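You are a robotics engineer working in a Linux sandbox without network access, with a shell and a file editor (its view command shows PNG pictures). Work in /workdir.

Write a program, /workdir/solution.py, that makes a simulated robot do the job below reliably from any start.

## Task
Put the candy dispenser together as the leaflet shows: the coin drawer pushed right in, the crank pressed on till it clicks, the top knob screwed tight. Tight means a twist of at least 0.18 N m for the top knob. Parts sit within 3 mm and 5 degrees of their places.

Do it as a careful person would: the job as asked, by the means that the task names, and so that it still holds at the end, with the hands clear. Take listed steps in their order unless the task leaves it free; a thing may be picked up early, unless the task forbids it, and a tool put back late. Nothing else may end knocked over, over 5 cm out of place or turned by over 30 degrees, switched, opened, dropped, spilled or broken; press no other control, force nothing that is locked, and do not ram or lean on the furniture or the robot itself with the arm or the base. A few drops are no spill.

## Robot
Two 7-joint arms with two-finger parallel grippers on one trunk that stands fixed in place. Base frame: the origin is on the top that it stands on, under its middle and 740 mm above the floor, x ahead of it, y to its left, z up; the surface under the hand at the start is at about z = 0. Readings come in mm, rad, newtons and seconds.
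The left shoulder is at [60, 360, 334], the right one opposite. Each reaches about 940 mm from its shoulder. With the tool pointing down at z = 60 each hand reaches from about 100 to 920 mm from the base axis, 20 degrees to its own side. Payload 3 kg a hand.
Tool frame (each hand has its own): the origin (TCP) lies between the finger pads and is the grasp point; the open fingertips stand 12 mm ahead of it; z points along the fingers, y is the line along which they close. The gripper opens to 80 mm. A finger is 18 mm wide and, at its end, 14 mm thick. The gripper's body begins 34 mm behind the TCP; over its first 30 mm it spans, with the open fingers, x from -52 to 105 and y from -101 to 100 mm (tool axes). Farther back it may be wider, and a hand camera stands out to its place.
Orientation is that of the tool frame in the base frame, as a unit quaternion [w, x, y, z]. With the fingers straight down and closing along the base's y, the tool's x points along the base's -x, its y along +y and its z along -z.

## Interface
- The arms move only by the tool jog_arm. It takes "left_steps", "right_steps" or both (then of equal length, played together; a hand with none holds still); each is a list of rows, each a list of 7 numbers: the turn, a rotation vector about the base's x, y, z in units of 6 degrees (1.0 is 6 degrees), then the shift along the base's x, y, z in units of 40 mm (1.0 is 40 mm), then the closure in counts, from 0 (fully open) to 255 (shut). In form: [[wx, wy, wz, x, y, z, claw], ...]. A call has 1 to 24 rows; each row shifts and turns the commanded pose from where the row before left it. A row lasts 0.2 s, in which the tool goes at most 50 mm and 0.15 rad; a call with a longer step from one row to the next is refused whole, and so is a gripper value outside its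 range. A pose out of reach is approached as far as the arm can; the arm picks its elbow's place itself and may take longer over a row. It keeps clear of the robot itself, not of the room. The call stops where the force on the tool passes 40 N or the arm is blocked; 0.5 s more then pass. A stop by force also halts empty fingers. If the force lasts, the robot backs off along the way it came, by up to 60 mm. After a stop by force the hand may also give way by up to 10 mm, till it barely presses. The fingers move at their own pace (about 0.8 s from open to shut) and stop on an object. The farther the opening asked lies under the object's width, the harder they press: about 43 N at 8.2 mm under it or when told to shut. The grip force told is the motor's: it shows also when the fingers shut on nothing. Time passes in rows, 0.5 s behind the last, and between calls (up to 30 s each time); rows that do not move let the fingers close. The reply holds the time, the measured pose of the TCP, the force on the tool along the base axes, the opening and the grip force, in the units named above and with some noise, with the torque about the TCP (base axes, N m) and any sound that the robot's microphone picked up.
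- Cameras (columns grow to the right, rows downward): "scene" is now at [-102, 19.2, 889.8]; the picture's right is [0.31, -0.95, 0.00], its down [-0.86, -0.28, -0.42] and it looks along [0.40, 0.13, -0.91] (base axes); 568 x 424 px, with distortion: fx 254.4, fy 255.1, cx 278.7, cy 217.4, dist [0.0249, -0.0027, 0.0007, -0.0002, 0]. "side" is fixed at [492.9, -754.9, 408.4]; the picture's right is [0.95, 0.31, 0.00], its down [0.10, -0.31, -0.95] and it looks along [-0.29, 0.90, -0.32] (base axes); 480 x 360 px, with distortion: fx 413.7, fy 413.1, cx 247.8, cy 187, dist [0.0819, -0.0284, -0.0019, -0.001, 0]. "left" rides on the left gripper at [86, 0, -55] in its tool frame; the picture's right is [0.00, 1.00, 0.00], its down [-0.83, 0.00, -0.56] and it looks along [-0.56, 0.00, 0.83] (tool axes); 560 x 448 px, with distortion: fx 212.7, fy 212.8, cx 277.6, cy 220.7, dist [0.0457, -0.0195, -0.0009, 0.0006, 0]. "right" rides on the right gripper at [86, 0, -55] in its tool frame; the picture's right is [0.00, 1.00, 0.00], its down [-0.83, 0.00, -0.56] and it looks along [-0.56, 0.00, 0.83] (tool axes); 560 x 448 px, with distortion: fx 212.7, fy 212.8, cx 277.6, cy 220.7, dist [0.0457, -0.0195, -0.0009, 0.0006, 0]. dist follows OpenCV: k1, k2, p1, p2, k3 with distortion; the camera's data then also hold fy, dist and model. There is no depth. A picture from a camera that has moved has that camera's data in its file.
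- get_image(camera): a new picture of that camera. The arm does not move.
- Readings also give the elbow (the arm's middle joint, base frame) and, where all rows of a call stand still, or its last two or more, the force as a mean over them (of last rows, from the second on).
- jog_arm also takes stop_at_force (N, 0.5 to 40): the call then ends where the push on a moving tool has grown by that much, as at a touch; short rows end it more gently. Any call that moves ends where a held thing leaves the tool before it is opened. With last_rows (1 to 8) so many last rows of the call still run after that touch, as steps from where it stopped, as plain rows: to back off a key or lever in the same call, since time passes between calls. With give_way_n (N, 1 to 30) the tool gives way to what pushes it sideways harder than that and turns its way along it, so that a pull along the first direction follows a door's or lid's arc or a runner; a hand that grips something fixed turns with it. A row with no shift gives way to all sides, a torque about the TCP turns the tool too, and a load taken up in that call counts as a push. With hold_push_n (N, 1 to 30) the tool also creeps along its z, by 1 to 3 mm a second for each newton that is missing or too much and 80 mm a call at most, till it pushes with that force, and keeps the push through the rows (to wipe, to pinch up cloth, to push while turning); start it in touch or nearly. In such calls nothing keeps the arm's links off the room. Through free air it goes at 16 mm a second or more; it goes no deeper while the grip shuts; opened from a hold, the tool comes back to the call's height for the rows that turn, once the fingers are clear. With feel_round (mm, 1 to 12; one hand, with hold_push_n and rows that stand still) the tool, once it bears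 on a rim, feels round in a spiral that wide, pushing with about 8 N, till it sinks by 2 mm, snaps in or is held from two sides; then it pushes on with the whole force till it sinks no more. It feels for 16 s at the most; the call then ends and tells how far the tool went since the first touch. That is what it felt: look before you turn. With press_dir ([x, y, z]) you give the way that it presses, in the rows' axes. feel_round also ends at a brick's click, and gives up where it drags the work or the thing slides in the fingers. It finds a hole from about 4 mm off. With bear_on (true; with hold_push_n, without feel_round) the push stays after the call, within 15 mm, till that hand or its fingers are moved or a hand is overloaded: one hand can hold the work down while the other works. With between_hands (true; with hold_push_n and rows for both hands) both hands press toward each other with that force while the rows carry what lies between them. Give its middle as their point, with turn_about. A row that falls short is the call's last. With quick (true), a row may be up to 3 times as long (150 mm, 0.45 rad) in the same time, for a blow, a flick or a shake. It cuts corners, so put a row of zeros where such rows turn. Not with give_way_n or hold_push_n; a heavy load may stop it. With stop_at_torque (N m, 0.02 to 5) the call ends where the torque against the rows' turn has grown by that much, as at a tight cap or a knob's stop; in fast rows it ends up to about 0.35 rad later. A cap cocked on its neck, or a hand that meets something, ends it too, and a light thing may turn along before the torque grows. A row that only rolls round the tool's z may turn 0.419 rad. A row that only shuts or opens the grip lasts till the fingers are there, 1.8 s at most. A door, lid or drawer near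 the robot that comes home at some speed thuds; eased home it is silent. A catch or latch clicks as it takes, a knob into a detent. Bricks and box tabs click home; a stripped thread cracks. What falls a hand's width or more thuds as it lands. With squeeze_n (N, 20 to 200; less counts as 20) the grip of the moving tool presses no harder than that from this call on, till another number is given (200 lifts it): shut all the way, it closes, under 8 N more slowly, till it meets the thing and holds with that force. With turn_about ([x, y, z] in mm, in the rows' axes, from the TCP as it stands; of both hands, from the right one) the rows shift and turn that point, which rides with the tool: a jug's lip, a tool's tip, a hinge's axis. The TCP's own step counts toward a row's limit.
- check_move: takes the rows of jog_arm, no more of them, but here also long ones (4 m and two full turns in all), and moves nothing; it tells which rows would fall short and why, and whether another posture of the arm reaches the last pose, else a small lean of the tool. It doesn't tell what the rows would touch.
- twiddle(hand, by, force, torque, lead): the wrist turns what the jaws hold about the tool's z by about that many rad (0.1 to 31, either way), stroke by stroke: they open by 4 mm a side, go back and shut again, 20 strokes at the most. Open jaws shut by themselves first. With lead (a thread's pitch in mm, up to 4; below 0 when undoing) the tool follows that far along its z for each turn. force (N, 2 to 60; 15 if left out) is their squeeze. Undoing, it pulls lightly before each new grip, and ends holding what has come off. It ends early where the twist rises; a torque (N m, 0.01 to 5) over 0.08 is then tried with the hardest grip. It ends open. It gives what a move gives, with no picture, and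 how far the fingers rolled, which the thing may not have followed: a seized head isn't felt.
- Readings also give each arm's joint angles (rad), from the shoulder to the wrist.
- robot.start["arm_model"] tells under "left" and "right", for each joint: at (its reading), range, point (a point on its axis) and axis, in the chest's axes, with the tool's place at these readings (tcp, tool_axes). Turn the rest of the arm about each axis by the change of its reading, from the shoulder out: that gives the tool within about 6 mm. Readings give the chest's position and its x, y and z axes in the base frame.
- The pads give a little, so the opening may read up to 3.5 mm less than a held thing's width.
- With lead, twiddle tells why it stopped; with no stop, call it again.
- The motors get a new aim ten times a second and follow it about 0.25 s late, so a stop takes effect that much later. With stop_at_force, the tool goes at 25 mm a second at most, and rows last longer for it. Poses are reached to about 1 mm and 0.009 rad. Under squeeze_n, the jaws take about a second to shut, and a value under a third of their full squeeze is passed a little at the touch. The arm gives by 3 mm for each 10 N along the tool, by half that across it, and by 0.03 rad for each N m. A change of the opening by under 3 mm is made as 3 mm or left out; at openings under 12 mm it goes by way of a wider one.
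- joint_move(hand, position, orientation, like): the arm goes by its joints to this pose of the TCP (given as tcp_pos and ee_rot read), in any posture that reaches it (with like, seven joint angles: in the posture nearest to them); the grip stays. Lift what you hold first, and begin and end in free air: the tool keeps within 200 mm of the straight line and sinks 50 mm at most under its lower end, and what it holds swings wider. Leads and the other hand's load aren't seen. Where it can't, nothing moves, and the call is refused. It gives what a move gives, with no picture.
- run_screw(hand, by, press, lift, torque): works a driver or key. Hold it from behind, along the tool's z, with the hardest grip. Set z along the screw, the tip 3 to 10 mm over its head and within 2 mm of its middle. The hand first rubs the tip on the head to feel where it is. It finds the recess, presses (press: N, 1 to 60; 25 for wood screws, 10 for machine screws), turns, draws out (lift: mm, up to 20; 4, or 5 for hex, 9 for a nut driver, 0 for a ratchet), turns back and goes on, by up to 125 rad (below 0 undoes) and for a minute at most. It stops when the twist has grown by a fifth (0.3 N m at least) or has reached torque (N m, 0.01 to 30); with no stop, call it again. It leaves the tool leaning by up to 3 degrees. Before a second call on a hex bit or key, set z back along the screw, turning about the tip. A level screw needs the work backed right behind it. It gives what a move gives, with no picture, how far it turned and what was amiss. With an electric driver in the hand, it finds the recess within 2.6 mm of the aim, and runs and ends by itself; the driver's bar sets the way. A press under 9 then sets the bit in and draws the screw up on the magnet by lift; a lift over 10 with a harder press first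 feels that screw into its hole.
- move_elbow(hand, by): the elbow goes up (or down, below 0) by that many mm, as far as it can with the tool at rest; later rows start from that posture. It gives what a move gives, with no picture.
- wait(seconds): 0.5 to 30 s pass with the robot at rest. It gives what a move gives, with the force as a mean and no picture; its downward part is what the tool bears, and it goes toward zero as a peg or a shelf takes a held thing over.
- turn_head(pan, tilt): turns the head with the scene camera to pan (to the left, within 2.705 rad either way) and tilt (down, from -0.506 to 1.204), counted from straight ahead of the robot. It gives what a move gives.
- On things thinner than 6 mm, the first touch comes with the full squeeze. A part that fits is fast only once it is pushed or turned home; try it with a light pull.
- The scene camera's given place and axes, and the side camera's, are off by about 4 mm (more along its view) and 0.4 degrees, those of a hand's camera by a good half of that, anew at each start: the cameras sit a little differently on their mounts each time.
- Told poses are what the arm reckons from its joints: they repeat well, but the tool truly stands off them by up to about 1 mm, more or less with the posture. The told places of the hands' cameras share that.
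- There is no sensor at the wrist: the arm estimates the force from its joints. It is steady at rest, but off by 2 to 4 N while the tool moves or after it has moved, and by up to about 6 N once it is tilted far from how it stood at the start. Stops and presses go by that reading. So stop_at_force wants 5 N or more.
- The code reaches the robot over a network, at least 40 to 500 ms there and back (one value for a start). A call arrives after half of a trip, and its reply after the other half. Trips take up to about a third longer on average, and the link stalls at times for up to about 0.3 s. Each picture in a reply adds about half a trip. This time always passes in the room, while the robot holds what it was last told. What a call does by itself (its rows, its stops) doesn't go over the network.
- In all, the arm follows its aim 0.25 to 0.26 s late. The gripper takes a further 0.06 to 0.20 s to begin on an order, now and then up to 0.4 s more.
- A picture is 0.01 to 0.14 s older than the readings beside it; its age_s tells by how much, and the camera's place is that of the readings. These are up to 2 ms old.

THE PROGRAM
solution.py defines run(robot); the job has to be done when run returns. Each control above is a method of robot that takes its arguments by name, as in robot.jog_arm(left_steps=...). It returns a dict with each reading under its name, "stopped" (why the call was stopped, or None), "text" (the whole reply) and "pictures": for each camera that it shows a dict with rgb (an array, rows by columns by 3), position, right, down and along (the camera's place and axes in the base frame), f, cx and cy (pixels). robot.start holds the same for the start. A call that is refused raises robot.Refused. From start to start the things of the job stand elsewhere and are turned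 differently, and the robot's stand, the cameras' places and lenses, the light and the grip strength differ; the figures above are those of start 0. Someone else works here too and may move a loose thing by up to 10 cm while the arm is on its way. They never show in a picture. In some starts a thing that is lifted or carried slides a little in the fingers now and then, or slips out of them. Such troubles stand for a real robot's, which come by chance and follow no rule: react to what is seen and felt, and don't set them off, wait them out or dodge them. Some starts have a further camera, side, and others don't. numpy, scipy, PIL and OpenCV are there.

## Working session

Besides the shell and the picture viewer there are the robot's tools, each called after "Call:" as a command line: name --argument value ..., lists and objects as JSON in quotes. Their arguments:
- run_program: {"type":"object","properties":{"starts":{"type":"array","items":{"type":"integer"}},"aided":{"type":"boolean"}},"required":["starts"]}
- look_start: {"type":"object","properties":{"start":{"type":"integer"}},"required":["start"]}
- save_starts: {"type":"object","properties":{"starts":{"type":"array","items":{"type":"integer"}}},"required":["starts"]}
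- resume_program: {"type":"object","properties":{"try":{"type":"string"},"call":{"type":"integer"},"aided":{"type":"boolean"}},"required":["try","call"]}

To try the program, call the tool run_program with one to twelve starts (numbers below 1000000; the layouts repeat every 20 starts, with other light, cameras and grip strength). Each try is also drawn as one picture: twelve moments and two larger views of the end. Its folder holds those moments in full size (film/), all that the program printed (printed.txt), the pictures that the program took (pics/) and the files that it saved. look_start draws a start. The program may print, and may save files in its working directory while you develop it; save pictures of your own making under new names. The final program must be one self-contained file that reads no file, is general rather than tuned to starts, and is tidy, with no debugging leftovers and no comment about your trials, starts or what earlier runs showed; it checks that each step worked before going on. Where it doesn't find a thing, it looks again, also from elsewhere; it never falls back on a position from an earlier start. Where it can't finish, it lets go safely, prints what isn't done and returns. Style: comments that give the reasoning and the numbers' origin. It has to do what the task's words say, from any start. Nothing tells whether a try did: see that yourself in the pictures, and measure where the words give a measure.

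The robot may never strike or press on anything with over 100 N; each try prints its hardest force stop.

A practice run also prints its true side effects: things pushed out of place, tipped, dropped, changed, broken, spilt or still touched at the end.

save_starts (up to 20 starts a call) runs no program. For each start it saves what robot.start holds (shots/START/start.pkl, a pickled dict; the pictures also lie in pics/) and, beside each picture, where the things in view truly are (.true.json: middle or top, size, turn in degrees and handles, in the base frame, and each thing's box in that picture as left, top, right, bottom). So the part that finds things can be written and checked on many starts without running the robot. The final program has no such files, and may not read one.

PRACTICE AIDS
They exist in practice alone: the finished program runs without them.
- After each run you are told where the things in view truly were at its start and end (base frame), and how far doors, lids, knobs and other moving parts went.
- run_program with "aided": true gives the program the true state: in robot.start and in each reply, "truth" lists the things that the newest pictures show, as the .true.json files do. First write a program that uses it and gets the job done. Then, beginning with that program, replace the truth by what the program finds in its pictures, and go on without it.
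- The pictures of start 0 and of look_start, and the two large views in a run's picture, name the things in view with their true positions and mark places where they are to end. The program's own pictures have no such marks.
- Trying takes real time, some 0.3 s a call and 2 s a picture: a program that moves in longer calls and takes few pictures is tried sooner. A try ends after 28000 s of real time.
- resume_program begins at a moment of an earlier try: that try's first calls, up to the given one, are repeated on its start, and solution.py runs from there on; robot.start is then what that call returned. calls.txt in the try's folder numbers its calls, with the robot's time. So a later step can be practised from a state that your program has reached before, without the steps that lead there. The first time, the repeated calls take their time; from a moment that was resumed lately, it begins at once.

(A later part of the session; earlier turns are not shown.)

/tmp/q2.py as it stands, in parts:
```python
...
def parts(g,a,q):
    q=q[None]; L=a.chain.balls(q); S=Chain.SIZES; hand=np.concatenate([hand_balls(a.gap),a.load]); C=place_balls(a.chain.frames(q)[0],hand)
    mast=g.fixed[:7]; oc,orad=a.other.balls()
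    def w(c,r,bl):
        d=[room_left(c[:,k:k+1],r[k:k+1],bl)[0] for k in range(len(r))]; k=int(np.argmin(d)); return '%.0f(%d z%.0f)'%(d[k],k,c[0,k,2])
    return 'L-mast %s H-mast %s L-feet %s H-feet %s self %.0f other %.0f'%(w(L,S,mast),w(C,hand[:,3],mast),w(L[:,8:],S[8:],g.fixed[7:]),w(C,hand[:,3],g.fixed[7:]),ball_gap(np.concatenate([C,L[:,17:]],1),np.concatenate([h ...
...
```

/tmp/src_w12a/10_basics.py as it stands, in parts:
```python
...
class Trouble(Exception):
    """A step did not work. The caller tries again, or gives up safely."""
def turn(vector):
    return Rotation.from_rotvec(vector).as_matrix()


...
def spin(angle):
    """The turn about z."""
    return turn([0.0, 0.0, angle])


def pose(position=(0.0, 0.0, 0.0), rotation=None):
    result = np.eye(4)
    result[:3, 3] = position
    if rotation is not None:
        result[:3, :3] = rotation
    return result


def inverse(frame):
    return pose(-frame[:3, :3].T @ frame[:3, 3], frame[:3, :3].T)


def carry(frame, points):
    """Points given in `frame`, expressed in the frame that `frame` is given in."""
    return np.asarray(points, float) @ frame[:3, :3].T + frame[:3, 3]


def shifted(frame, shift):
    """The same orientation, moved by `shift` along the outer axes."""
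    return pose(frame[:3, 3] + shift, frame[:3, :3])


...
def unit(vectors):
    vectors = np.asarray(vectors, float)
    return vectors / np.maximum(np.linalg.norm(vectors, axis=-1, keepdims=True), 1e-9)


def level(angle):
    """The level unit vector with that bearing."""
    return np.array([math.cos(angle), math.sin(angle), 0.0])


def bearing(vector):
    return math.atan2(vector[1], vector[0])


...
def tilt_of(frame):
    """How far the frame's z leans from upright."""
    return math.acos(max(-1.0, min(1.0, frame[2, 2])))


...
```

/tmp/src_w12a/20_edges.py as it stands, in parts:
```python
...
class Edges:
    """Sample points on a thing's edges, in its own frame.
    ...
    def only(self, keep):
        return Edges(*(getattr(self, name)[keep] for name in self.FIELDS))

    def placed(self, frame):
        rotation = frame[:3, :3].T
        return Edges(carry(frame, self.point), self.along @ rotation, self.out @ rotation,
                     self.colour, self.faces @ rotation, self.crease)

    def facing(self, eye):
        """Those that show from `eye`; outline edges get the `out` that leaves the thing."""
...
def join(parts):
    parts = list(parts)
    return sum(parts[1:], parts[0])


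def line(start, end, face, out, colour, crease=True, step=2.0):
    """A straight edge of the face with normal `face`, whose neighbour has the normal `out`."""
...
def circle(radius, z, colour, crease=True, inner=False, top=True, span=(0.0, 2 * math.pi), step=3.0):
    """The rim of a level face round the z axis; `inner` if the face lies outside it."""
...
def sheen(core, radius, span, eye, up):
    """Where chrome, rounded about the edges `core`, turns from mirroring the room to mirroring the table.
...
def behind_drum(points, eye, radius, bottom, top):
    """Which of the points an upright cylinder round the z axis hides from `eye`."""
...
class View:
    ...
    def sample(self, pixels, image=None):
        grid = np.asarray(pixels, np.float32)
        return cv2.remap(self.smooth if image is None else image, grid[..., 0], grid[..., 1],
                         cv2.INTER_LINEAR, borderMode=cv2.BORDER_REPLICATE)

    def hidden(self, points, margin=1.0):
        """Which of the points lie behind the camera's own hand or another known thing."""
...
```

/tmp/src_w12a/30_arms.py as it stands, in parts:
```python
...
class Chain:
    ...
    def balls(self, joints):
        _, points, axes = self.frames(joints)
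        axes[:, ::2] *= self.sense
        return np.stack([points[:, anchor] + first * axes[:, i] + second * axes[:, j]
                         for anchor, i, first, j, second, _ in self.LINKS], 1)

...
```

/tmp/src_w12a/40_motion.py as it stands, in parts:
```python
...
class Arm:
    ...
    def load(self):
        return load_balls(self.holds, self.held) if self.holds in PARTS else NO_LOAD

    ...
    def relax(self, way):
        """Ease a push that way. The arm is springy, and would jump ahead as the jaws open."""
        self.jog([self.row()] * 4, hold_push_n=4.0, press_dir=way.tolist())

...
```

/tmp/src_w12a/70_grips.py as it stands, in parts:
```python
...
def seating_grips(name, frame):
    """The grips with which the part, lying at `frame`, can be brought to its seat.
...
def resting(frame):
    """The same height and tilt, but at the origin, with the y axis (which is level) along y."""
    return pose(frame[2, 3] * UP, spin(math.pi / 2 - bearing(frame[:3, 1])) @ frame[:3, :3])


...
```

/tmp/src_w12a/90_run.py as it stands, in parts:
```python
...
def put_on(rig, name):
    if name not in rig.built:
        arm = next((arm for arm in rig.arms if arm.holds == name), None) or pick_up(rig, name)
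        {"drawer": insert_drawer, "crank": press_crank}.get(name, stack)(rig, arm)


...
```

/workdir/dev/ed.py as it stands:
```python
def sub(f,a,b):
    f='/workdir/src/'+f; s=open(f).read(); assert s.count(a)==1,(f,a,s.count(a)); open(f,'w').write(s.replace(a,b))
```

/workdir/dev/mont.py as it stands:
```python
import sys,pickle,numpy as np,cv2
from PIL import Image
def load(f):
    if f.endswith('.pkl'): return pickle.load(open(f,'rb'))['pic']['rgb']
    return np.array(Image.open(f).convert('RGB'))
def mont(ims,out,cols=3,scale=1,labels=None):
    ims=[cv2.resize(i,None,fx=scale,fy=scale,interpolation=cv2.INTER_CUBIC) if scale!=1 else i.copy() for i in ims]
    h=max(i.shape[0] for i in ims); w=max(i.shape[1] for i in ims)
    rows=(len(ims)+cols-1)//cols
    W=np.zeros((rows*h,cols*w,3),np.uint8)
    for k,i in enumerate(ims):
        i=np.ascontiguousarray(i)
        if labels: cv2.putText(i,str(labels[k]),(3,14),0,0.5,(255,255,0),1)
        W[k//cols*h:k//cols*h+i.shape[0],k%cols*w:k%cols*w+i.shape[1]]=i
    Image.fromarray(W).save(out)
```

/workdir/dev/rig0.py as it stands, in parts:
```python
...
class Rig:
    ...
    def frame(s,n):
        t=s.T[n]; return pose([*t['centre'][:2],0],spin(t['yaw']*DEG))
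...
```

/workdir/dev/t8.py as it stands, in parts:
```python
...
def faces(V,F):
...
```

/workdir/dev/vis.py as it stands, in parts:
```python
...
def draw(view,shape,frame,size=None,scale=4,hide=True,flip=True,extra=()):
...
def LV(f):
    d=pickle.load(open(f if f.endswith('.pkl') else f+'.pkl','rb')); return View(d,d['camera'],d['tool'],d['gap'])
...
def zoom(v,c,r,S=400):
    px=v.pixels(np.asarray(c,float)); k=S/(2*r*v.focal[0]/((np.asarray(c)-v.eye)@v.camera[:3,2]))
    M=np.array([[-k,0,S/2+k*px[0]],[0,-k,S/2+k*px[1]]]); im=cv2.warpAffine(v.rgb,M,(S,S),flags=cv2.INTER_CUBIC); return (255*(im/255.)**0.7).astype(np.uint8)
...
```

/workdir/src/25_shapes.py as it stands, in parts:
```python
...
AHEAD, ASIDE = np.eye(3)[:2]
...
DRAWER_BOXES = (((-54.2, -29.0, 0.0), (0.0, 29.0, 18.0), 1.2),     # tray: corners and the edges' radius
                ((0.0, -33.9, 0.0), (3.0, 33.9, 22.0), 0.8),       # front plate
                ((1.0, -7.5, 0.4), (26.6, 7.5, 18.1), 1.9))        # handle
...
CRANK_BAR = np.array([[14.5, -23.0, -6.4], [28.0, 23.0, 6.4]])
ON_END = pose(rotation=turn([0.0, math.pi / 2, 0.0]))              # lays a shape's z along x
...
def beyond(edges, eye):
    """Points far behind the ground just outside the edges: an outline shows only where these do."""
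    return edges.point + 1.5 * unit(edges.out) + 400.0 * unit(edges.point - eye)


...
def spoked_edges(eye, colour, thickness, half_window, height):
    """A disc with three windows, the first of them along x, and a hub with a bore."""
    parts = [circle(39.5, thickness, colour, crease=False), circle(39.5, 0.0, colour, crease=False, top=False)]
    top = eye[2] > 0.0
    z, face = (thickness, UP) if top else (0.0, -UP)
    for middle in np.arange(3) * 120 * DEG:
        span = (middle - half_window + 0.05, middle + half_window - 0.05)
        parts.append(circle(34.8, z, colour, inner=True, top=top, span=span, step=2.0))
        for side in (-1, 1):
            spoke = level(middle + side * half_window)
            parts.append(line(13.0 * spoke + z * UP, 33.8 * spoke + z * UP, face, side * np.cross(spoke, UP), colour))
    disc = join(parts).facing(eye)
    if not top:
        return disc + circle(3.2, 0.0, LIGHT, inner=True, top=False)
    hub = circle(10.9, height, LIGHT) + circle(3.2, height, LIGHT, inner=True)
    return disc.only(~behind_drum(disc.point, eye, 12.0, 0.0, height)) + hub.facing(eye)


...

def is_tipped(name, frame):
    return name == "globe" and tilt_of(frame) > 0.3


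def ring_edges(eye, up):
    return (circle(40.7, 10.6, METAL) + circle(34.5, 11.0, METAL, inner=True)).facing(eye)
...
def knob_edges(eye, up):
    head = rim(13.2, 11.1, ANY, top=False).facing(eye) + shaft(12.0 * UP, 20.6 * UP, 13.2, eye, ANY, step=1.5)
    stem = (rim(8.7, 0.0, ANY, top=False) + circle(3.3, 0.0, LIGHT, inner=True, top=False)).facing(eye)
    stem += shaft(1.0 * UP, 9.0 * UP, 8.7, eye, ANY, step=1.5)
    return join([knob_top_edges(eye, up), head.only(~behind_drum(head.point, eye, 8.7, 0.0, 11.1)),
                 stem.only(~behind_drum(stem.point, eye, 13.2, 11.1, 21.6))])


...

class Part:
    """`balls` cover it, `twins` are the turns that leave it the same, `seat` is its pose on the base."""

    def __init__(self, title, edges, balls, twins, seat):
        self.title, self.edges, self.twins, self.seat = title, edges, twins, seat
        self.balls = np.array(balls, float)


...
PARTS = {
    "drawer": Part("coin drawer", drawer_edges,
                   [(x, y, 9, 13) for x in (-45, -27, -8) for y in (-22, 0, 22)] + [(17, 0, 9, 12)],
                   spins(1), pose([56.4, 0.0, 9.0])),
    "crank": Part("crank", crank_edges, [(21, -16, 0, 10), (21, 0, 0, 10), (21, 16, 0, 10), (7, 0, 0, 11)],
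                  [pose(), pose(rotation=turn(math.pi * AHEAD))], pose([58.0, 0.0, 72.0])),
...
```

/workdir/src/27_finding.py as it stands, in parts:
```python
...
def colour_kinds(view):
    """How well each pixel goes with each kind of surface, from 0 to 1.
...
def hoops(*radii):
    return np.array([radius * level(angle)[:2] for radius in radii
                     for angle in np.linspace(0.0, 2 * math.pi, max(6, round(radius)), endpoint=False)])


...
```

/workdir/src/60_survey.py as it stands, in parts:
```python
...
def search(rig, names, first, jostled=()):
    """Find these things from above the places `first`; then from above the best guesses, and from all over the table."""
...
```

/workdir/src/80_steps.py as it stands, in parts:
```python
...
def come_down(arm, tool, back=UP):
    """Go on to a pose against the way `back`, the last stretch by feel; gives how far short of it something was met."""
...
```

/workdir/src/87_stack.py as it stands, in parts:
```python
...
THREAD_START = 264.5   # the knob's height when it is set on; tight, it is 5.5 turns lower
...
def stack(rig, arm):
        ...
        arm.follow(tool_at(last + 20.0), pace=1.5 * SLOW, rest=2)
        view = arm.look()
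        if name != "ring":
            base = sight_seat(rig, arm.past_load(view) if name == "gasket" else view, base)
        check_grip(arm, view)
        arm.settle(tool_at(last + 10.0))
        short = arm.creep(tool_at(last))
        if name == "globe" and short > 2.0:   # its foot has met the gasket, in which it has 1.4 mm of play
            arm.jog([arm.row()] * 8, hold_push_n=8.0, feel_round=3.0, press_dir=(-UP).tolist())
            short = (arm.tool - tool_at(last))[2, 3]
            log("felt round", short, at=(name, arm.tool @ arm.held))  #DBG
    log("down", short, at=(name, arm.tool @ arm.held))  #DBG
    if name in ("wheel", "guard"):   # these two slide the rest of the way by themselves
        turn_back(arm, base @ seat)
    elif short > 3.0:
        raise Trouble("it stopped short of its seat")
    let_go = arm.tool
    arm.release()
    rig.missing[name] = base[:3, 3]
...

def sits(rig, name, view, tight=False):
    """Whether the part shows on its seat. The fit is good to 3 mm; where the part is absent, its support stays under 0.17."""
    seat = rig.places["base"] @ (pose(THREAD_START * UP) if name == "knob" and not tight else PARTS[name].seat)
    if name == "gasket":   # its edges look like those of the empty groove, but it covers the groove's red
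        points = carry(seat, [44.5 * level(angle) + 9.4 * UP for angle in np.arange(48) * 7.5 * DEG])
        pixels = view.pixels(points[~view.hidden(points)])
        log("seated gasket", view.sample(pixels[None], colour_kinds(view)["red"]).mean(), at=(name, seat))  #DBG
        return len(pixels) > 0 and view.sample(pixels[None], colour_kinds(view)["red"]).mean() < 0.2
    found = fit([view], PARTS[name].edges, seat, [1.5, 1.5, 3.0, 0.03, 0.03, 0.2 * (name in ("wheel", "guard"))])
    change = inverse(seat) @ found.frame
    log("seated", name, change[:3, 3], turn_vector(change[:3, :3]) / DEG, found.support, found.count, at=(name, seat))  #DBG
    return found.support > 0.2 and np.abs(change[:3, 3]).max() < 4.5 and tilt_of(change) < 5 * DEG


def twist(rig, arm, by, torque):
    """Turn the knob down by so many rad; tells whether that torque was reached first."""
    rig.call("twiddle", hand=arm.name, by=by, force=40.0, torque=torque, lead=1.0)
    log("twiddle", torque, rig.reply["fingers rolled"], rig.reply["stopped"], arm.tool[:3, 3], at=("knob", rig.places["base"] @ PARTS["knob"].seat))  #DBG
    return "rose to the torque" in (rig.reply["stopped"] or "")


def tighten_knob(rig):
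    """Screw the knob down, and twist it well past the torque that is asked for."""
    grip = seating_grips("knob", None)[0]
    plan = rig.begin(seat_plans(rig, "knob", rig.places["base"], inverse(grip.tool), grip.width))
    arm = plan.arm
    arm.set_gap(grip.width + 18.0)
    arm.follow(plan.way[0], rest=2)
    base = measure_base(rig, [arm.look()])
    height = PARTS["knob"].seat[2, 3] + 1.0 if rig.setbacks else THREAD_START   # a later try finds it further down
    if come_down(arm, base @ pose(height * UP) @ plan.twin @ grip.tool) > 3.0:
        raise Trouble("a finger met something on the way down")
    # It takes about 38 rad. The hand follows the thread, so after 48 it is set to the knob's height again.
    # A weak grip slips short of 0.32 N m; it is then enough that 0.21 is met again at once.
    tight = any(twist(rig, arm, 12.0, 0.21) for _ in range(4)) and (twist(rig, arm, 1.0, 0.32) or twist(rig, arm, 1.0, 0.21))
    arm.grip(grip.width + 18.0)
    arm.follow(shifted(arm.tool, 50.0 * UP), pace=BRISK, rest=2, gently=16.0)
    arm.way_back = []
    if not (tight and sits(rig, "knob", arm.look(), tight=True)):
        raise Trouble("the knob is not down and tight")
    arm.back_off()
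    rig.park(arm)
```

```bash
cd /workdir && python3 - <<'E'
exec(open('dev/ed.py').read())
sub('87_stack.py','''press_dir=(-UP).tolist())
            short =''','''press_dir=(-UP).tolist())
            arm.relax(-UP)
            short =''')
sub('87_stack.py','''def sits(rig, name, view, tight=False):
    """Whether the part shows on its seat. The fit is good to 3 mm; where the part is absent, its support stays under 0.17."""
    seat = rig.places["base"] @ (pose(THREAD_START * UP) if name == "knob" and not tight else PARTS[name].seat)
    if name == "gasket":   # its edges look like those of the empty groove, but it covers the groove's red
        points = carry(seat, [44.5 * level(angle) + 9.4 * UP for angle in np.arange(48) * 7.5 * DEG])
        pixels = view.pixels(points[~view.hidden(points)])
        log("seated gasket", view.sample(pixels[None], colour_kinds(view)["red"]).mean(), at=(name, seat))  #DBG
        return len(pixels) > 0 and view.sample(pixels[None], colour_kinds(view)["red"]).mean() < 0.2
    found''','''def red_share(view, frame, points, z):
    """How much of these points, at that height in the frame, shows red; all of it if none shows."""
    points = carry(frame, np.column_stack([points, np.full(len(points), z)]))
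    pixels = view.pixels(points[~view.hidden(points)])
    log("red", view.sample(pixels[None], colour_kinds(view)["red"]).mean())  #DBG
    return view.sample(pixels[None], colour_kinds(view)["red"]).mean() if len(pixels) else 1.0


def sits(rig, name, view, tight=False):
    """Whether the part shows on its seat. The fit is good to 3 mm; where the part is absent, its support stays under 0.17."""
    seat = rig.places["base"] @ (pose(THREAD_START * UP) if name == "knob" and not tight else PARTS[name].seat)
    # The gasket's edges look like those of its empty groove and the knob's like the dome's hub, but those are red.
    if name == "gasket":
        return red_share(view, seat, hoops(44.5), 9.4) < 0.2
    if name == "knob" and red_share(view, seat, hoops(3, 6, 9), 23.0) > 0.4:
        return False
    found''')
sub('87_stack.py','''    return "rose to the torque" in (rig.reply["stopped"] or "")
''','''    if "hold nothing" in (rig.reply["stopped"] or ""):
        rig.built.remove("knob")
        rig.missing["knob"] = rig.places["base"][:3, 3]
        raise Trouble("the knob is not on the rod")
    return "rose to the torque" in (rig.reply["stopped"] or "")
''')
sub('87_stack.py','''    grip = seating_grips("knob", None)[0]
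    plan''','''    put_on(rig, "knob")
    grip = seating_grips("knob", None)[0]
    plan''')
sub('87_stack.py','''    height = PARTS["knob"].seat[2, 3] + 1.0 if rig.setbacks else THREAD_START   # a later try finds it further down
    if come_down(arm, base @ pose(height * UP) @ plan.twin @ grip.tool) > 3.0:
''','''    # Halfway down the thread, the pads have its head between them however far it has been turned.
    if come_down(arm, base @ shifted(PARTS["knob"].seat, 2.7 * UP) @ plan.twin @ grip.tool) > 3.0:
''')
E
cat > /tmp/s1.py <<'E'
exec(open('dev/vis.py').read())
import re
class A: pass
def log(*a,**k): A.l.append(a)
for r in sorted(glob.glob('runs/04[37]_start*')):
    seen=set()
    for l in open(r+'/log.txt'):
        m=re.search(r'v(\d+) seated knob',l)
        if not m: continue
        n=int(m.group(1)); d=pickle.load(open(f'{r}/v{n:03d}.pkl','rb')); v=LV(f'{r}/v{n:03d}'); t=d['T'].get('knob')
        g=A(); g.places=d['places']; A.l=[]
        tight=t is not None and 200<t['centre'][2]<274
        s=sits(g,'knob',v,tight)
        print(r[5:],n,t and t['centre'][2],s,'%.2f'%A.l[0][1],A.l[1][2:] if len(A.l)>1 else '')
E
python3 /tmp/s1.py
```

```text
043_start142 67 277.0 True 0.00 (array([-0.43,  0.06,  0.81]), array([-0.2 , -0.44, -0.  ]), 0.5447595191904667, 103)
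043_start142 69 271.0 True 0.00 (array([ 0.15, -0.5 ,  0.37]), array([ 0.06, -0.12,  0.  ]), 0.41287273983665934, 105)
043_start143 62 277.0 True 0.00 (array([-0.33,  0.04,  0.01]), array([-0.07, -0.47,  0.  ]), 0.5289195467126148, 104)
043_start143 64 271.0 True 0.00 (array([-0.44, -0.01,  0.82]), array([-0.22, -0.28,  0.  ]), 0.4333785188286174, 104)
043_start144 83 277.0 True 0.00 (array([-0.69,  0.21,  0.38]), array([ 0.12, -0.8 ,  0.  ]), 0.5197599011065202, 101)
043_start144 85 271.0 True 0.00 (array([-0.01, -0.  , -0.13]), array([ 0.16,  0.01, -0.  ]), 0.28970920037846476, 105)
043_start146 67 277.0 True 0.00 (array([-0.38, -0.77,  1.13]), array([ 0.21, -0.24, -0.  ]), 0.4880316502905496, 101)
043_start146 69 271.0 True 0.00 (array([ 0.01, -0.51, -0.54]), array([0.06, 0.11, 0.  ]), 0.3652553656654375, 104)
043_start147 85 277.0 True 0.00 (array([ 0.46, -0.03,  0.38]), array([0.04, 0.23, 0.  ]), 0.34366405390262983, 102)
043_start147 87 271.0 True 0.00 (array([-0.44, -0.98,  1.  ]), array([ 0.41, -0.16, -0.  ]), 0.533894672915729, 104)
043_start148 73 277.0 True 0.00 (array([0.02, 0.54, 1.3 ]), array([-0.39, -0.04,  0.  ]), 0.5795289148399461, 102)
043_start148 75 271.0 True 0.00 (array([ 0.21, -0.42,  1.06]), array([0.09, 0.11, 0.  ]), 0.4547056198626534, 105)
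043_start149 77 277.0 True 0.00 (array([-0.25,  0.69,  1.68]), array([-0.22,  0.13, -0.  ]), 0.46942126438800813, 102)
043_start149 79 271.0 True 0.00 (array([ 0.61, -0.16,  0.68]), array([-0.77, -0.14, -0.  ]), 0.47898020010003484, 104)
047_start150 73 277.0 True 0.00 (array([-0.23, -0.11,  0.79]), array([ 0.08, -0.05, -0.  ]), 0.5037146955222329, 103)
047_start150 75 271.0 True 0.00 (array([ 0.13, -1.96, -0.45]), array([ 0.85, -0.09, -0.  ]), 0.4801493875217438, 103)
047_start151 111 13.0 False 0.83 
047_start153 75 277.0 True 0.00 (array([-0.19, -0.16,  1.37]), array([0.17, 0.03, 0.  ]), 0.3886074552266813, 101)
047_start153 77 271.0 True 0.00 (array([ 0.72,  0.34, -0.02]), array([-0.11,  0.26,  0.  ]), 0.6053905374302708, 104)
047_start154 66 277.0 True 0.00 (array([-0.13, -0.25,  0.42]), array([ 0.05, -0.16,  0.  ]), 0.4854038738398018, 104)
047_start154 68 271.0 True 0.00 (array([ 0.16, -0.88,  0.21]), array([ 0.22, -0.15, -0.  ]), 0.6259067260784233, 105)
047_start155 82 277.0 True 0.00 (array([0.02, 0.24, 1.69]), array([-0.17,  0.17,  0.  ]), 0.49614315951307425, 103)
047_start155 84 271.0 True 0.00 (array([-0.8 , -1.29,  1.06]), array([ 0.76, -0.24, -0.  ]), 0.5523959361393203, 104)
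047_start156 74 277.0 True 0.00 (array([0.16, 0.3 , 1.68]), array([-0.26,  0.24,  0.  ]), 0.4686431348837535, 103)
047_start156 76 271.0 True 0.00 (array([-0.48,  0.07,  0.31]), array([-0.04, -0.02,  0.  ]), 0.410819020272758, 105)
047_start157 78 14.0 False 0.99 
047_start157 79 14.0 False 0.90 
```

```bash
cd /workdir && ls runs | tail -32 | tr '\n' ' '; python3 - <<'E'
import glob,pickle,re,os,numpy as np
for r in sorted(glob.glob('runs/03[4-9]_start*')+glob.glob('runs/04[0-7]_start*')):
    f=r+'/log.txt' if os.path.exists(r+'/log.txt') else r+'/printed.txt'
    for l in open(f):
        m=re.search(r'v(\d+) SETBACK it slipped',l)
        if not m: continue
        n=int(m.group(1))
        try: d0=pickle.load(open(f'{r}/v{n:03d}.pkl','rb'))
        except Exception: continue
        for k in range(n+1,n+4):
            try: d=pickle.load(open(f'{r}/v{k:03d}.pkl','rb'))
            except Exception: break
            miss=[x for x in d0['places'] if x not in d['places']] or [d0['holds']]
            if miss[0] in d['T']:
                t=d['T'][miss[0]]; print(r[5:],n,k,miss,t['centre'],t['tilt'],'base',d['places']['base'][:2,3].round(),'leaf',d['places']['leaflet'][:2,3].round()); break
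        else: print(r[5:],n,miss,'unseen')
E
```

```text
037_start123 037_start137 037_start138 037_start139 038_start140 038_start145 039_start140 040_start140 041_start140 042_start140 043_start141 043_start142 043_start143 043_start144 043_start146 043_start147 043_start148 043_start149 044_start149 045_start149 046_start149 047_start150 047_start151 047_start152 047_start153 047_start154 047_start155 047_start156 047_start157 048_start154 048_start156 049_start156 034_start103 6 7 ['globe'] [383.0, 298.0, 58.0] 108 base [200. 176.] leaf [ 543. -198.]
034_start104 45 46 ['globe'] [411.0, 1541.0, -683.0] 107 base [ 151. -150.] leaf [ 588. -426.]
037_start121 27 28 ['wheel'] [266.0, 196.0, 11.0] 0 base [395. 370.] leaf [ 591. -117.]
037_start121 46 47 ['globe'] [336.0, -91.0, 65.0] 42 base [396. 370.] leaf [ 591. -117.]
037_start123 11 12 ['drawer'] [177.0, 560.0, 11.0] 0 base [258. 175.] leaf [ 543. -201.]
037_start137 29 30 ['crank'] [286.0, -312.0, 9.0] 90 base [507. 102.] leaf [ 585. -213.]
043_start141 11 12 ['drawer'] [147.0, 565.0, 11.0] 0 base [397. 370.] leaf [ 591. -117.]
043_start141 23 24 ['crank'] [487.0, -148.0, 13.0] 124 base [397. 370.] leaf [ 591. -117.]
043_start148 16 17 ['drawer'] [520.0, 458.0, 11.0] 0 base [334. 149.] leaf [ 579. -102.]
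043_start149 23 24 ['crank'] [310.0, -275.0, 9.0] 101 base [208.  -2.] leaf [ 534. -165.]
047_start150 49 50 ['ring'] [412.0, -3.0, 6.0] 0 base [209.  77.] leaf [ 591. -219.]
047_start150 63 64 ['knob'] [228.0, -242.0, 13.0] 0 base [209.  78.] leaf [ 591. -219.]
047_start151 48 49 ['gasket'] [462.0, 60.0, 13.0] 9 base [258. 249.] leaf [ 561. -282.]
047_start151 77 78 ['dome'] [341.0, 426.0, 14.0] 0 base [258. 249.] leaf [ 561. -282.]
047_start151 89 90 ['knob'] [161.0, 136.0, 13.0] 180 base [258. 248.] leaf [ 561. -282.]
047_start152 17 18 ['drawer'] [248.0, 623.0, 11.0] 0 base [386.  49.] leaf [ 552. -255.]
047_start155 63 64 ['globe'] [215.0, -141.0, 179.0] 0 base [ 214. -141.] leaf [564. -69.]
```

```bash
cd /workdir && cp -r src /tmp/src_w12b && python3 - <<'E'
exec(open('dev/ed.py').read())
# shapes
sub('25_shapes.py','''    top = eye[2] > 0.0
    z, face = (thickness, UP) if top else (0.0, -UP)
    for middle in np.arange(3) * 120 * DEG:
        span = (middle - half_window + 0.05, middle + half_window - 0.05)
        parts.append(circle(34.8, z, colour, inner=True, top=top, span=span, step=2.0))
        for side in (-1, 1):
            spoke = level(middle + side * half_window)
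            parts.append(line(13.0 * spoke + z * UP, 33.8 * spoke + z * UP, face, side * np.cross(spoke, UP), colour))
    disc = join(parts).facing(eye)
    if not top:
        return disc + circle(3.2, 0.0, LIGHT, inner=True, top=False)
''','''    for middle in np.arange(3) * 120 * DEG:
        span = (middle - half_window + 0.05, middle + half_window - 0.05)
        parts.append(circle(34.8, thickness, colour, inner=True, span=span, step=2.0))
        for side in (-1, 1):
            spoke = level(middle + side * half_window)
            parts.append(line(13.0 * spoke + thickness * UP, 33.8 * spoke + thickness * UP, UP, side * np.cross(spoke, UP), colour))
    disc = join(parts).facing(eye)
''')
sub('25_shapes.py','''def is_tipped(name, frame):
    return name == "globe" and tilt_of(frame) > 0.3


''','')
sub('25_shapes.py','''class Part:
    """`balls` cover it, `twins` are the turns that leave it the same, `seat` is its pose on the base."""

    def __init__(self, title, edges, balls, twins, seat):
        self.title, self.edges, self.twins, self.seat = title, edges, twins, seat
        self.balls = np.array(balls, float)
''','''def rim_points(*rims):
    return np.array([radius * level(angle) + z * UP for radius, z in rims for angle in np.arange(24) * 15 * DEG])


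def corners(low, high, *_):
    return np.array(list(itertools.product(*zip(low, high))))


class Part:
    """`balls` cover it, `twins` are the turns that leave it the same, `seat` is its pose on the base."""

    def __init__(self, title, edges, balls, twins, seat):
        self.title, self.edges, self.twins, self.seat = title, edges, twins, seat
        self.balls = np.array(balls, float)
''')
open('src/25_shapes.py','a').write('''
# The points on which a part can come to lie.
HULLS = dict(drawer=np.concatenate([corners(*box) for box in DRAWER_BOXES]),
             crank=np.concatenate([corners(CRANK_BAR[0] + 0.7, CRANK_BAR[1] - 0.7), carry(ON_END, rim_points((9.0, 0.0)))]),
             wheel=rim_points((39.5, 0.0)), guard=rim_points((39.5, 0.0)), gasket=rim_points((48.1, 0.0)),
             ring=rim_points((40.7, 0.0)), dome=rim_points((45.7, 0.0)),
             knob=rim_points((8.7, 0.0), (13.2, 11.1), (13.2, 21.6), (0.0, 25.0)))


def grounded(name, place, rotation):
    """The pose in which the part, so turned, touches the table and has its middle over `place`."""
    middle = rotation @ PARTS[name].balls[:, :3].mean(0)
    return pose([*(place - middle)[:2], -(HULLS[name] @ rotation[2]).min()], rotation)
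''')
E
cat > /tmp/f1.py <<'E'
exec(open('dev/vis.py').read())
import time
def tilts(most, step):
    return [spin(heading) @ turn(tilt * ASIDE) for tilt in np.arange(0, most + 1, step) * DEG
            for heading in np.linspace(0.0, 2 * math.pi, max(1, round(360 / step * math.sin(tilt))), endpoint=False)]
def fit_fallen(name,views,middle):
    part=PARTS[name]; n=len(part.twins); turns=0.15*(n<24)
    spins_=np.arange(0,{1:360,2:360,3:120,24:1}[n],20)*DEG
    starts=[grounded(name,middle,axis@spin(a)) for axis in tilts(dict(knob=180,crank=90).get(name,72),18) for a in spins_]
    fits=[fit(views,part.edges,s,[6,6,6,0.15,0.15,turns],(8,4)) for s in starts]
    fits=[fit(views,part.edges,f.frame,[3,3,3,0.1,0.1,turns]) for f in sorted(fits,key=lambda f:-f.support)[:20]]
    return sorted(fits,key=lambda f:-f.support)
MID=dict(drawer=[-14,0,11],crank=[14,0,0],wheel=[0,0,11],guard=[0,0,9],gasket=[0,0,4.7],globe=[0,0,52.5],ring=[0,0,5.5],dome=[0,0,14],knob=[0,0,12.5])
for r,k0,name in (('048_start154',9,'knob'),('048_start156',9,'knob'),('048_start154',27,'dome'),('048_start156',18,'crank')):
    vs=[LV(f'runs/{r}/v{k:03d}') for k in range(k0,k0+4)]; t=pickle.load(open(f'runs/{r}/v{k0:03d}.pkl','rb'))['T'][name]
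    for off in ([0,0,0],[6,-5,0]):
        t0=time.time(); fs=fit_fallen(name,vs,np.array(t['centre'])*[1,1,0]+off)
        print(r,name,t['centre'],t['tilt'],'%.0fs'%(time.time()-t0))
        last=None
        for f in fs:
            if last is None or abs(f.support-last)>0.03: print('    %.2f %d'%(f.support,f.count),carry(f.frame,MID[name])-t['centre'],'tilt %.0f'%(tilt_of(f.frame)/DEG),'up',f.frame[2,:3],'low %.1f'%carry(f.frame,HULLS[name])[:,2].min()); last=f.support
E
python3 /tmp/f1.py
```

```text
048_start154 knob [674.0, 209.0, 13.0] 64 5s
    0.48 568 [ 2.98  0.98 -1.62] tilt 133 up [-0.73  0.01 -0.69] low -4.5
    0.45 569 [ 2.13  1.16 -4.04] tilt 116 up [-0.9   0.01 -0.44] low -6.9
    0.41 577 [ 1.71  2.18 -4.73] tilt 142 up [-0.62  0.06 -0.78] low -7.0
    0.38 568 [ 0.83  1.61 -5.15] tilt 120 up [-0.86  0.08 -0.5 ] low -8.1
    0.33 466 [ 2.28  0.83 -1.12] tilt 63 up [-0.89  0.03  0.46] low -1.6
048_start154 knob [674.0, 209.0, 13.0] 64 5s
    0.47 534 [ 6.21 -3.72  2.25] tilt 107 up [-0.95  0.03 -0.3 ] low -0.0
    0.44 571 [ 2.74 -0.95 -4.37] tilt 140 up [-0.61 -0.22 -0.76] low -6.8
    0.39 572 [ 3.61 -0.26  0.17] tilt 138 up [-0.61  0.25 -0.75] low -2.3
    0.36 568 [ 5.62 -6.1  -3.19] tilt 158 up [-0.37  0.04 -0.93] low -3.5
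    0.32 461 [ 7.39 -6.17  2.36] tilt 72 up [-0.95  0.04  0.31] low 2.4
048_start156 knob [554.0, 615.0, 13.0] 180 5s
    0.77 602 [-0.48  0.54  1.69] tilt 178 up [ 0.01 -0.02 -1.  ] low 2.2
    0.70 367 [-0.74  0.54 -6.95] tilt 3 up [0.04 0.04 1.  ] low -6.9
    0.60 414 [-1.91  2.13 -0.34] tilt 32 up [-0.53  0.02  0.85] low -2.6
    0.56 410 [-1.65 -0.24 -0.29] tilt 30 up [-0.51  0.03  0.86] low -2.5
    0.53 412 [ 0.99  1.91 -1.49] tilt 31 up [-0.52  0.01  0.86] low -3.7
048_start156 knob [554.0, 615.0, 13.0] 180 5s
    0.76 603 [-0.46  0.56  1.7 ] tilt 179 up [ 0.02 -0.02 -1.  ] low 2.2
    0.69 368 [-0.68  0.53 -6.94] tilt 3 up [0.03 0.03 1.  ] low -6.8
    0.53 411 [ 1.26  1.39 -0.73] tilt 30 up [-0.49 -0.08  0.87] low -2.9
    0.49 415 [ 1.29 -0.72 -0.18] tilt 32 up [-0.48 -0.22  0.85] low -2.4Traceback (most recent call last):
  File "/tmp/f1.py", line 15, in <module>
    vs=[LV(f'runs/{r}/v{k:03d}') for k in range(k0,k0+4)]; t=pickle.load(open(f'runs/{r}/v{k0:03d}.pkl','rb'))['T'][name]
                                                             ~~~~~~~~~~~~~~~~~~~~~~~~~~~~~~~~~~~~~~~~~~~~~~~~~~~~~~^^^^^^
KeyError: 'dome'
```

```bash
cd /workdir && cat > /tmp/f2.py <<'E'
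exec(open('dev/vis.py').read())
r,k0='048_start154',9
vs=[LV(f'runs/{r}/v{k:03d}') for k in range(k0,k0+4)]
def recolour(c):
    def f(eye,up):
        e=knob_edges(eye,up); return Edges(e.point,e.along,e.out,c,e.faces,e.crease)
    return f
def outline(c):
    def f(eye,up):
        e=knob_edges(eye,up); g=beyond(e,eye)
        e=e.only(~behind_drum(g,eye,13.2,11.1,22.5)&~behind_drum(g,eye,8.7,0,11.1))
        return Edges(e.point,e.along,e.out,c,e.faces,e.crease)
    return f
best=None
for nm,shape in (('any',knob_edges),('outl any',outline(ANY)),('outl grey',outline(GREY)),('outl metal',outline(METAL))):
  for rr,c in (('048_start154',(674,209)),('048_start156',(554,615))):
    vs=[LV(f'runs/{rr}/v{k:03d}') for k in range(k0,k0+4)]
    out=[]
    for tilt in (0,66,90,180):
        fs=[]
        for h in range(0,360,20) if 0<tilt<180 else [0]:
            s=grounded('knob',np.array([*c,0.])+[3,-3,0],spin(h*DEG)@turn(tilt*DEG*ASIDE)); rest=resting(s); to=inverse(rest)
            f=fit(vs,lambda eye,up: shape(carry(to,eye),rest[2,:3]).placed(rest),s@to,[6,6,0.5,0,0,0.2*(0<tilt<180)],(9,6,4,2.5,1.5,1.5)); f.frame=f.frame@rest; fs.append(f)
        f=max(fs,key=lambda f:f.support); out.append('%d: %.2f (%d) h%.0f %s'%(tilt,f.support,f.count,bearing(f.frame[:3,2])/DEG,(carry(f.frame,12.5*UP)[:2]-c).round(1)))
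        if tilt==66 and nm=='any' and rr[-1]=='4': best=f; bv=vs
    print(nm,rr[-3:],' | '.join(out))
cv2.imwrite('/tmp/a.png',np.vstack([np.hstack([draw(v,knob_edges,best.frame,350) for v in bv]),np.hstack([draw(v,outline(ANY),best.frame,350) for v in bv])])[...,::-1])
E
python3 /tmp/f2.py
```

```text
any 154 0: 0.24 (369) h-135 [ 6.2 -3.7] | 66: 0.35 (468) h-46 [1.8 0.7] | 90: 0.37 (527) h-162 [ 3.7 -3.2] | 180: 0.35 (604) h-160 [ 5.6 -7.2]
any 156 0: 0.43 (368) h148 [-1.7  0.5] | 66: 0.36 (471) h-155 [0.5 1.2] | 90: 0.43 (491) h-174 [1.3 1. ] | 180: 0.74 (603) h-89 [-0.3  0.5]
outl any 154 0: 0.33 (289) h-60 [ 5.2 -3.9] | 66: 0.50 (258) h73 [ 2.7 -0.3] | 90: 0.48 (275) h48 [1.  1.6] | 180: 0.41 (312) h-155 [ 3.1 -3.3]
outl any 156 0: 0.46 (290) h118 [-1.3  0.6] | 66: 0.47 (254) h98 [-1.3  2.1] | 90: 0.47 (265) h-30 [ 1.4 -2. ] | 180: 0.62 (308) h12 [-0.6  0.4]
outl grey 154 0: 0.32 (288) h79 [0.3 3.1] | 66: 0.41 (255) h64 [0.1 1.6] | 90: 0.40 (266) h58 [-0.3  1.7] | 180: 0.29 (312) h-58 [-0.   0.9]
outl grey 156 0: 0.58 (289) h84 [-0.6  0.9] | 66: 0.45 (254) h132 [-1.3  1.5] | 90: 0.47 (276) h134 [-1.2  1.5] | 180: 0.48 (308) h-10 [-0.6  0.5]
outl metal 154 0: 0.16 (289) h-24 [ 5.4 -3.6] | 66: 0.31 (255) h-135 [-4.8 -4. ] | 90: 0.27 (271) h-141 [-5.8 -4.8] | 180: 0.22 (312) h-34 [-5.7 -4.6]
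outl metal 156 0: 0.52 (290) h119 [-0.7  0.8] | 66: 0.41 (252) h130 [-1.4  1.7] | 90: 0.45 (273) h138 [-1.4  1.9] | 180: 0.47 (308) h13 [-0.7  0.4]
```

View /tmp/a.png

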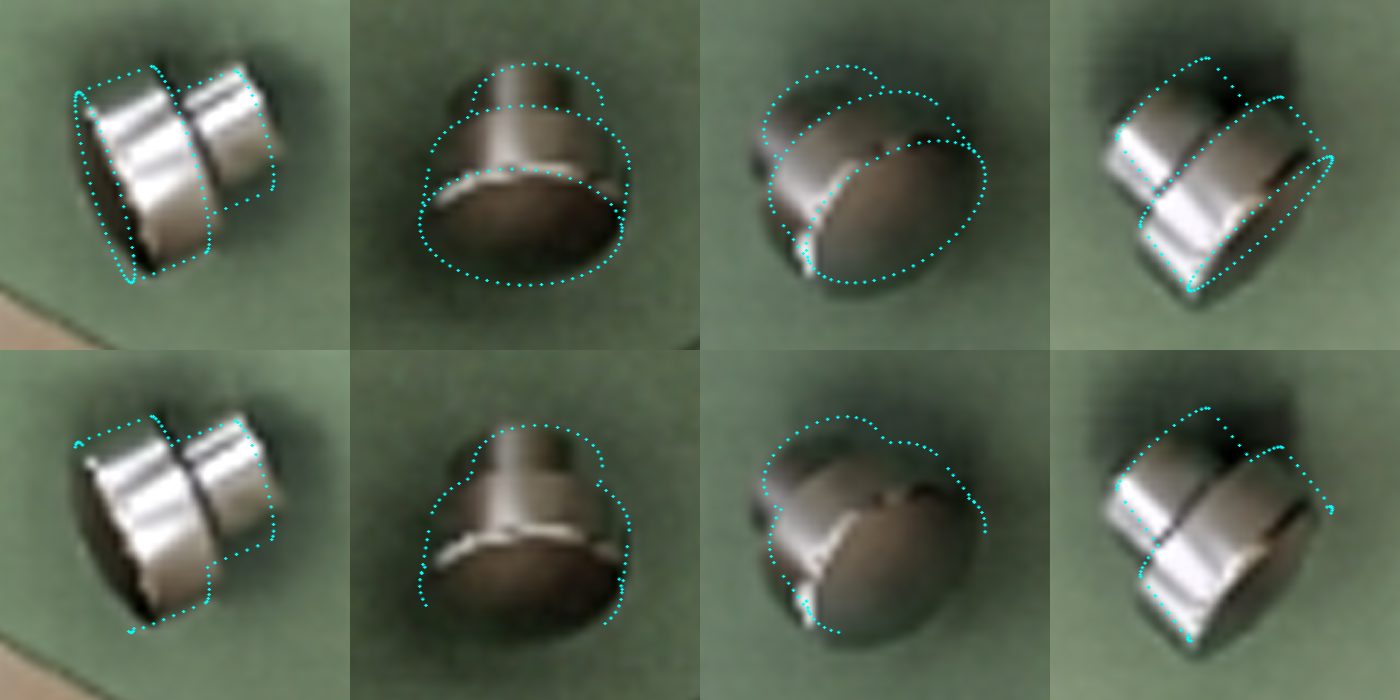

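```bash
cd /workdir && cat > /tmp/f3.py <<'E'
exec(open('dev/vis.py').read())
def mk(rimc,use_sheen=True,slack=0.0):
    def f(eye,up):
        head=(rim(13.2,21.6,rimc)+rim(13.2,11.1,rimc,top=False)).facing(eye)
        stem=(rim(8.7,0,rimc,top=False)).facing(eye)
        def bright(e):
            s=unit(eye-e.point)[:,None]; seen=(e.faces*s).sum(2)
            return e.only(((seen>0)&(2*seen*(e.faces@up)>s@up+slack)).any(1))
        head,stem=bright(head),bright(stem)
        stem+=circle(3.3,0.0,LIGHT,inner=True,top=False).facing(eye)
        if use_sheen:
            head+=sheen(line(12*UP,20.6*UP,AHEAD,ASIDE,GREY,crease=False,step=1.5),13.2,2*math.pi,eye,up)
            stem+=sheen(line(1*UP,9*UP,AHEAD,ASIDE,GREY,crease=False,step=1.5),8.7,2*math.pi,eye,up)
        return head.only(~behind_drum(head.point,eye,8.7,0,11.1))+stem.only(~behind_drum(stem.point,eye,13.2,11.1,21.6))
    return f
k0=9
for nm,shape in (('any',mk(ANY)),('any nosheen',mk(ANY,False)),('any .3',mk(ANY,True,0.3)),('grey',mk(GREY))):
  for rr,c in (('048_start154',(674,209)),('048_start156',(554,615))):
    vs=[LV(f'runs/{rr}/v{k:03d}') for k in range(k0,k0+4)]
    out=[]
    for tilt in (0,66,90,180):
        fs=[]
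        for h in range(0,360,20) if 0<tilt<180 else [0]:
            s=grounded('knob',np.array([*c,0.])+[3,-3,0],spin(h*DEG)@turn(tilt*DEG*ASIDE)); rest=resting(s); to=inverse(rest)
            f=fit(vs,lambda eye,up: shape(carry(to,eye),rest[2,:3]).placed(rest),s@to,[6,6,0.5,0,0,0.2*(0<tilt<180)],(9,6,4,2.5,1.5,1.5)); f.frame=f.frame@rest; fs.append(f)
        f=max(fs,key=lambda f:f.support); out.append('%d: %.2f (%d) h%.0f %s'%(tilt,f.support,f.count,bearing(f.frame[:3,2])/DEG,(carry(f.frame,12.5*UP)[:2]-c).round(1)))
        if tilt==66 and nm=='any' and rr[-1]=='4': best=f; bv=vs
    print(nm,rr[-3:],' | '.join(out))
true=grounded('knob',np.array([674.5,209,0.]),spin(-46*DEG)@turn(66*DEG*ASIDE))
cv2.imwrite('/tmp/a.png',np.vstack([np.hstack([draw(v,mk(ANY),true,350) for v in bv]),np.hstack([zoom(type('V',(),dict(pixels=v.pixels,focal=v.focal,eye=v.eye,camera=v.camera,rgb=(255*np.dstack([1-colour_kinds(v)['table']]*3)).astype(np.uint8))),true[:3,3]+12*true[:3,2],21,350) for v in bv])])[...,::-1])
E
python3 /tmp/f3.py
```

```text
any 154 0: 0.42 (220) h-12 [ 5.6 -3.6] | 66: 0.66 (203) h-34 [ 0.2 -1.4] | 90: 0.45 (266) h-161 [ 2.9 -0.8] | 180: 0.34 (416) h-142 [ 6.  -7.2]
any 156 0: 0.32 (220) h53 [-2.   0.5] | 66: 0.41 (204) h142 [-0.  -2.8] | 90: 0.42 (268) h64 [-0.6 -0.4] | 180: 0.80 (415) h-90 [-0.2  0.5]
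any nosheen 154 0: 0.42 (220) h-12 [ 5.6 -3.6] | 66: 0.76 (120) h-35 [ 0.4 -1.1] | 90: 0.50 (176) h147 [ 2.7 -2. ] | 180: 0.34 (416) h-142 [ 6.  -7.2]
any nosheen 156 0: 0.32 (220) h53 [-2.   0.5] | 66: 0.55 (127) h21 [1.5 1.3] | 90: 0.51 (176) h31 [-0.9 -0.6] | 180: 0.80 (415) h-90 [-0.2  0.5]
any .3 154 0: 0.42 (220) h-12 [ 5.6 -3.6] | 66: 0.62 (166) h-44 [ 0.2 -1.2] | 90: 0.41 (230) h-160 [ 3.1 -0.6] | 180: 0.34 (416) h-142 [ 6.  -7.2]
any .3 156 0: 0.32 (220) h53 [-2.   0.5] | 66: 0.44 (165) h146 [ 0.3 -2.9] | 90: 0.43 (229) h63 [-0.8 -0.2] | 180: 0.80 (415) h-90 [-0.2  0.5]
grey 154 0: 0.33 (220) h90 [1.7 2.5] | 66: 0.48 (204) h-36 [-0.1 -1.5] | 90: 0.31 (245) h93 [0.8 0.5] | 180: 0.35 (416) h-33 [-0.2  2.2]
grey 156 0: 0.43 (220) h113 [-1.   1.8] | 66: 0.31 (205) h-68 [-3.4 -0.9] | 90: 0.32 (245) h-178 [ 0.4 -2.8] | 180: 0.75 (415) h-85 [-0.2  0.5]
```

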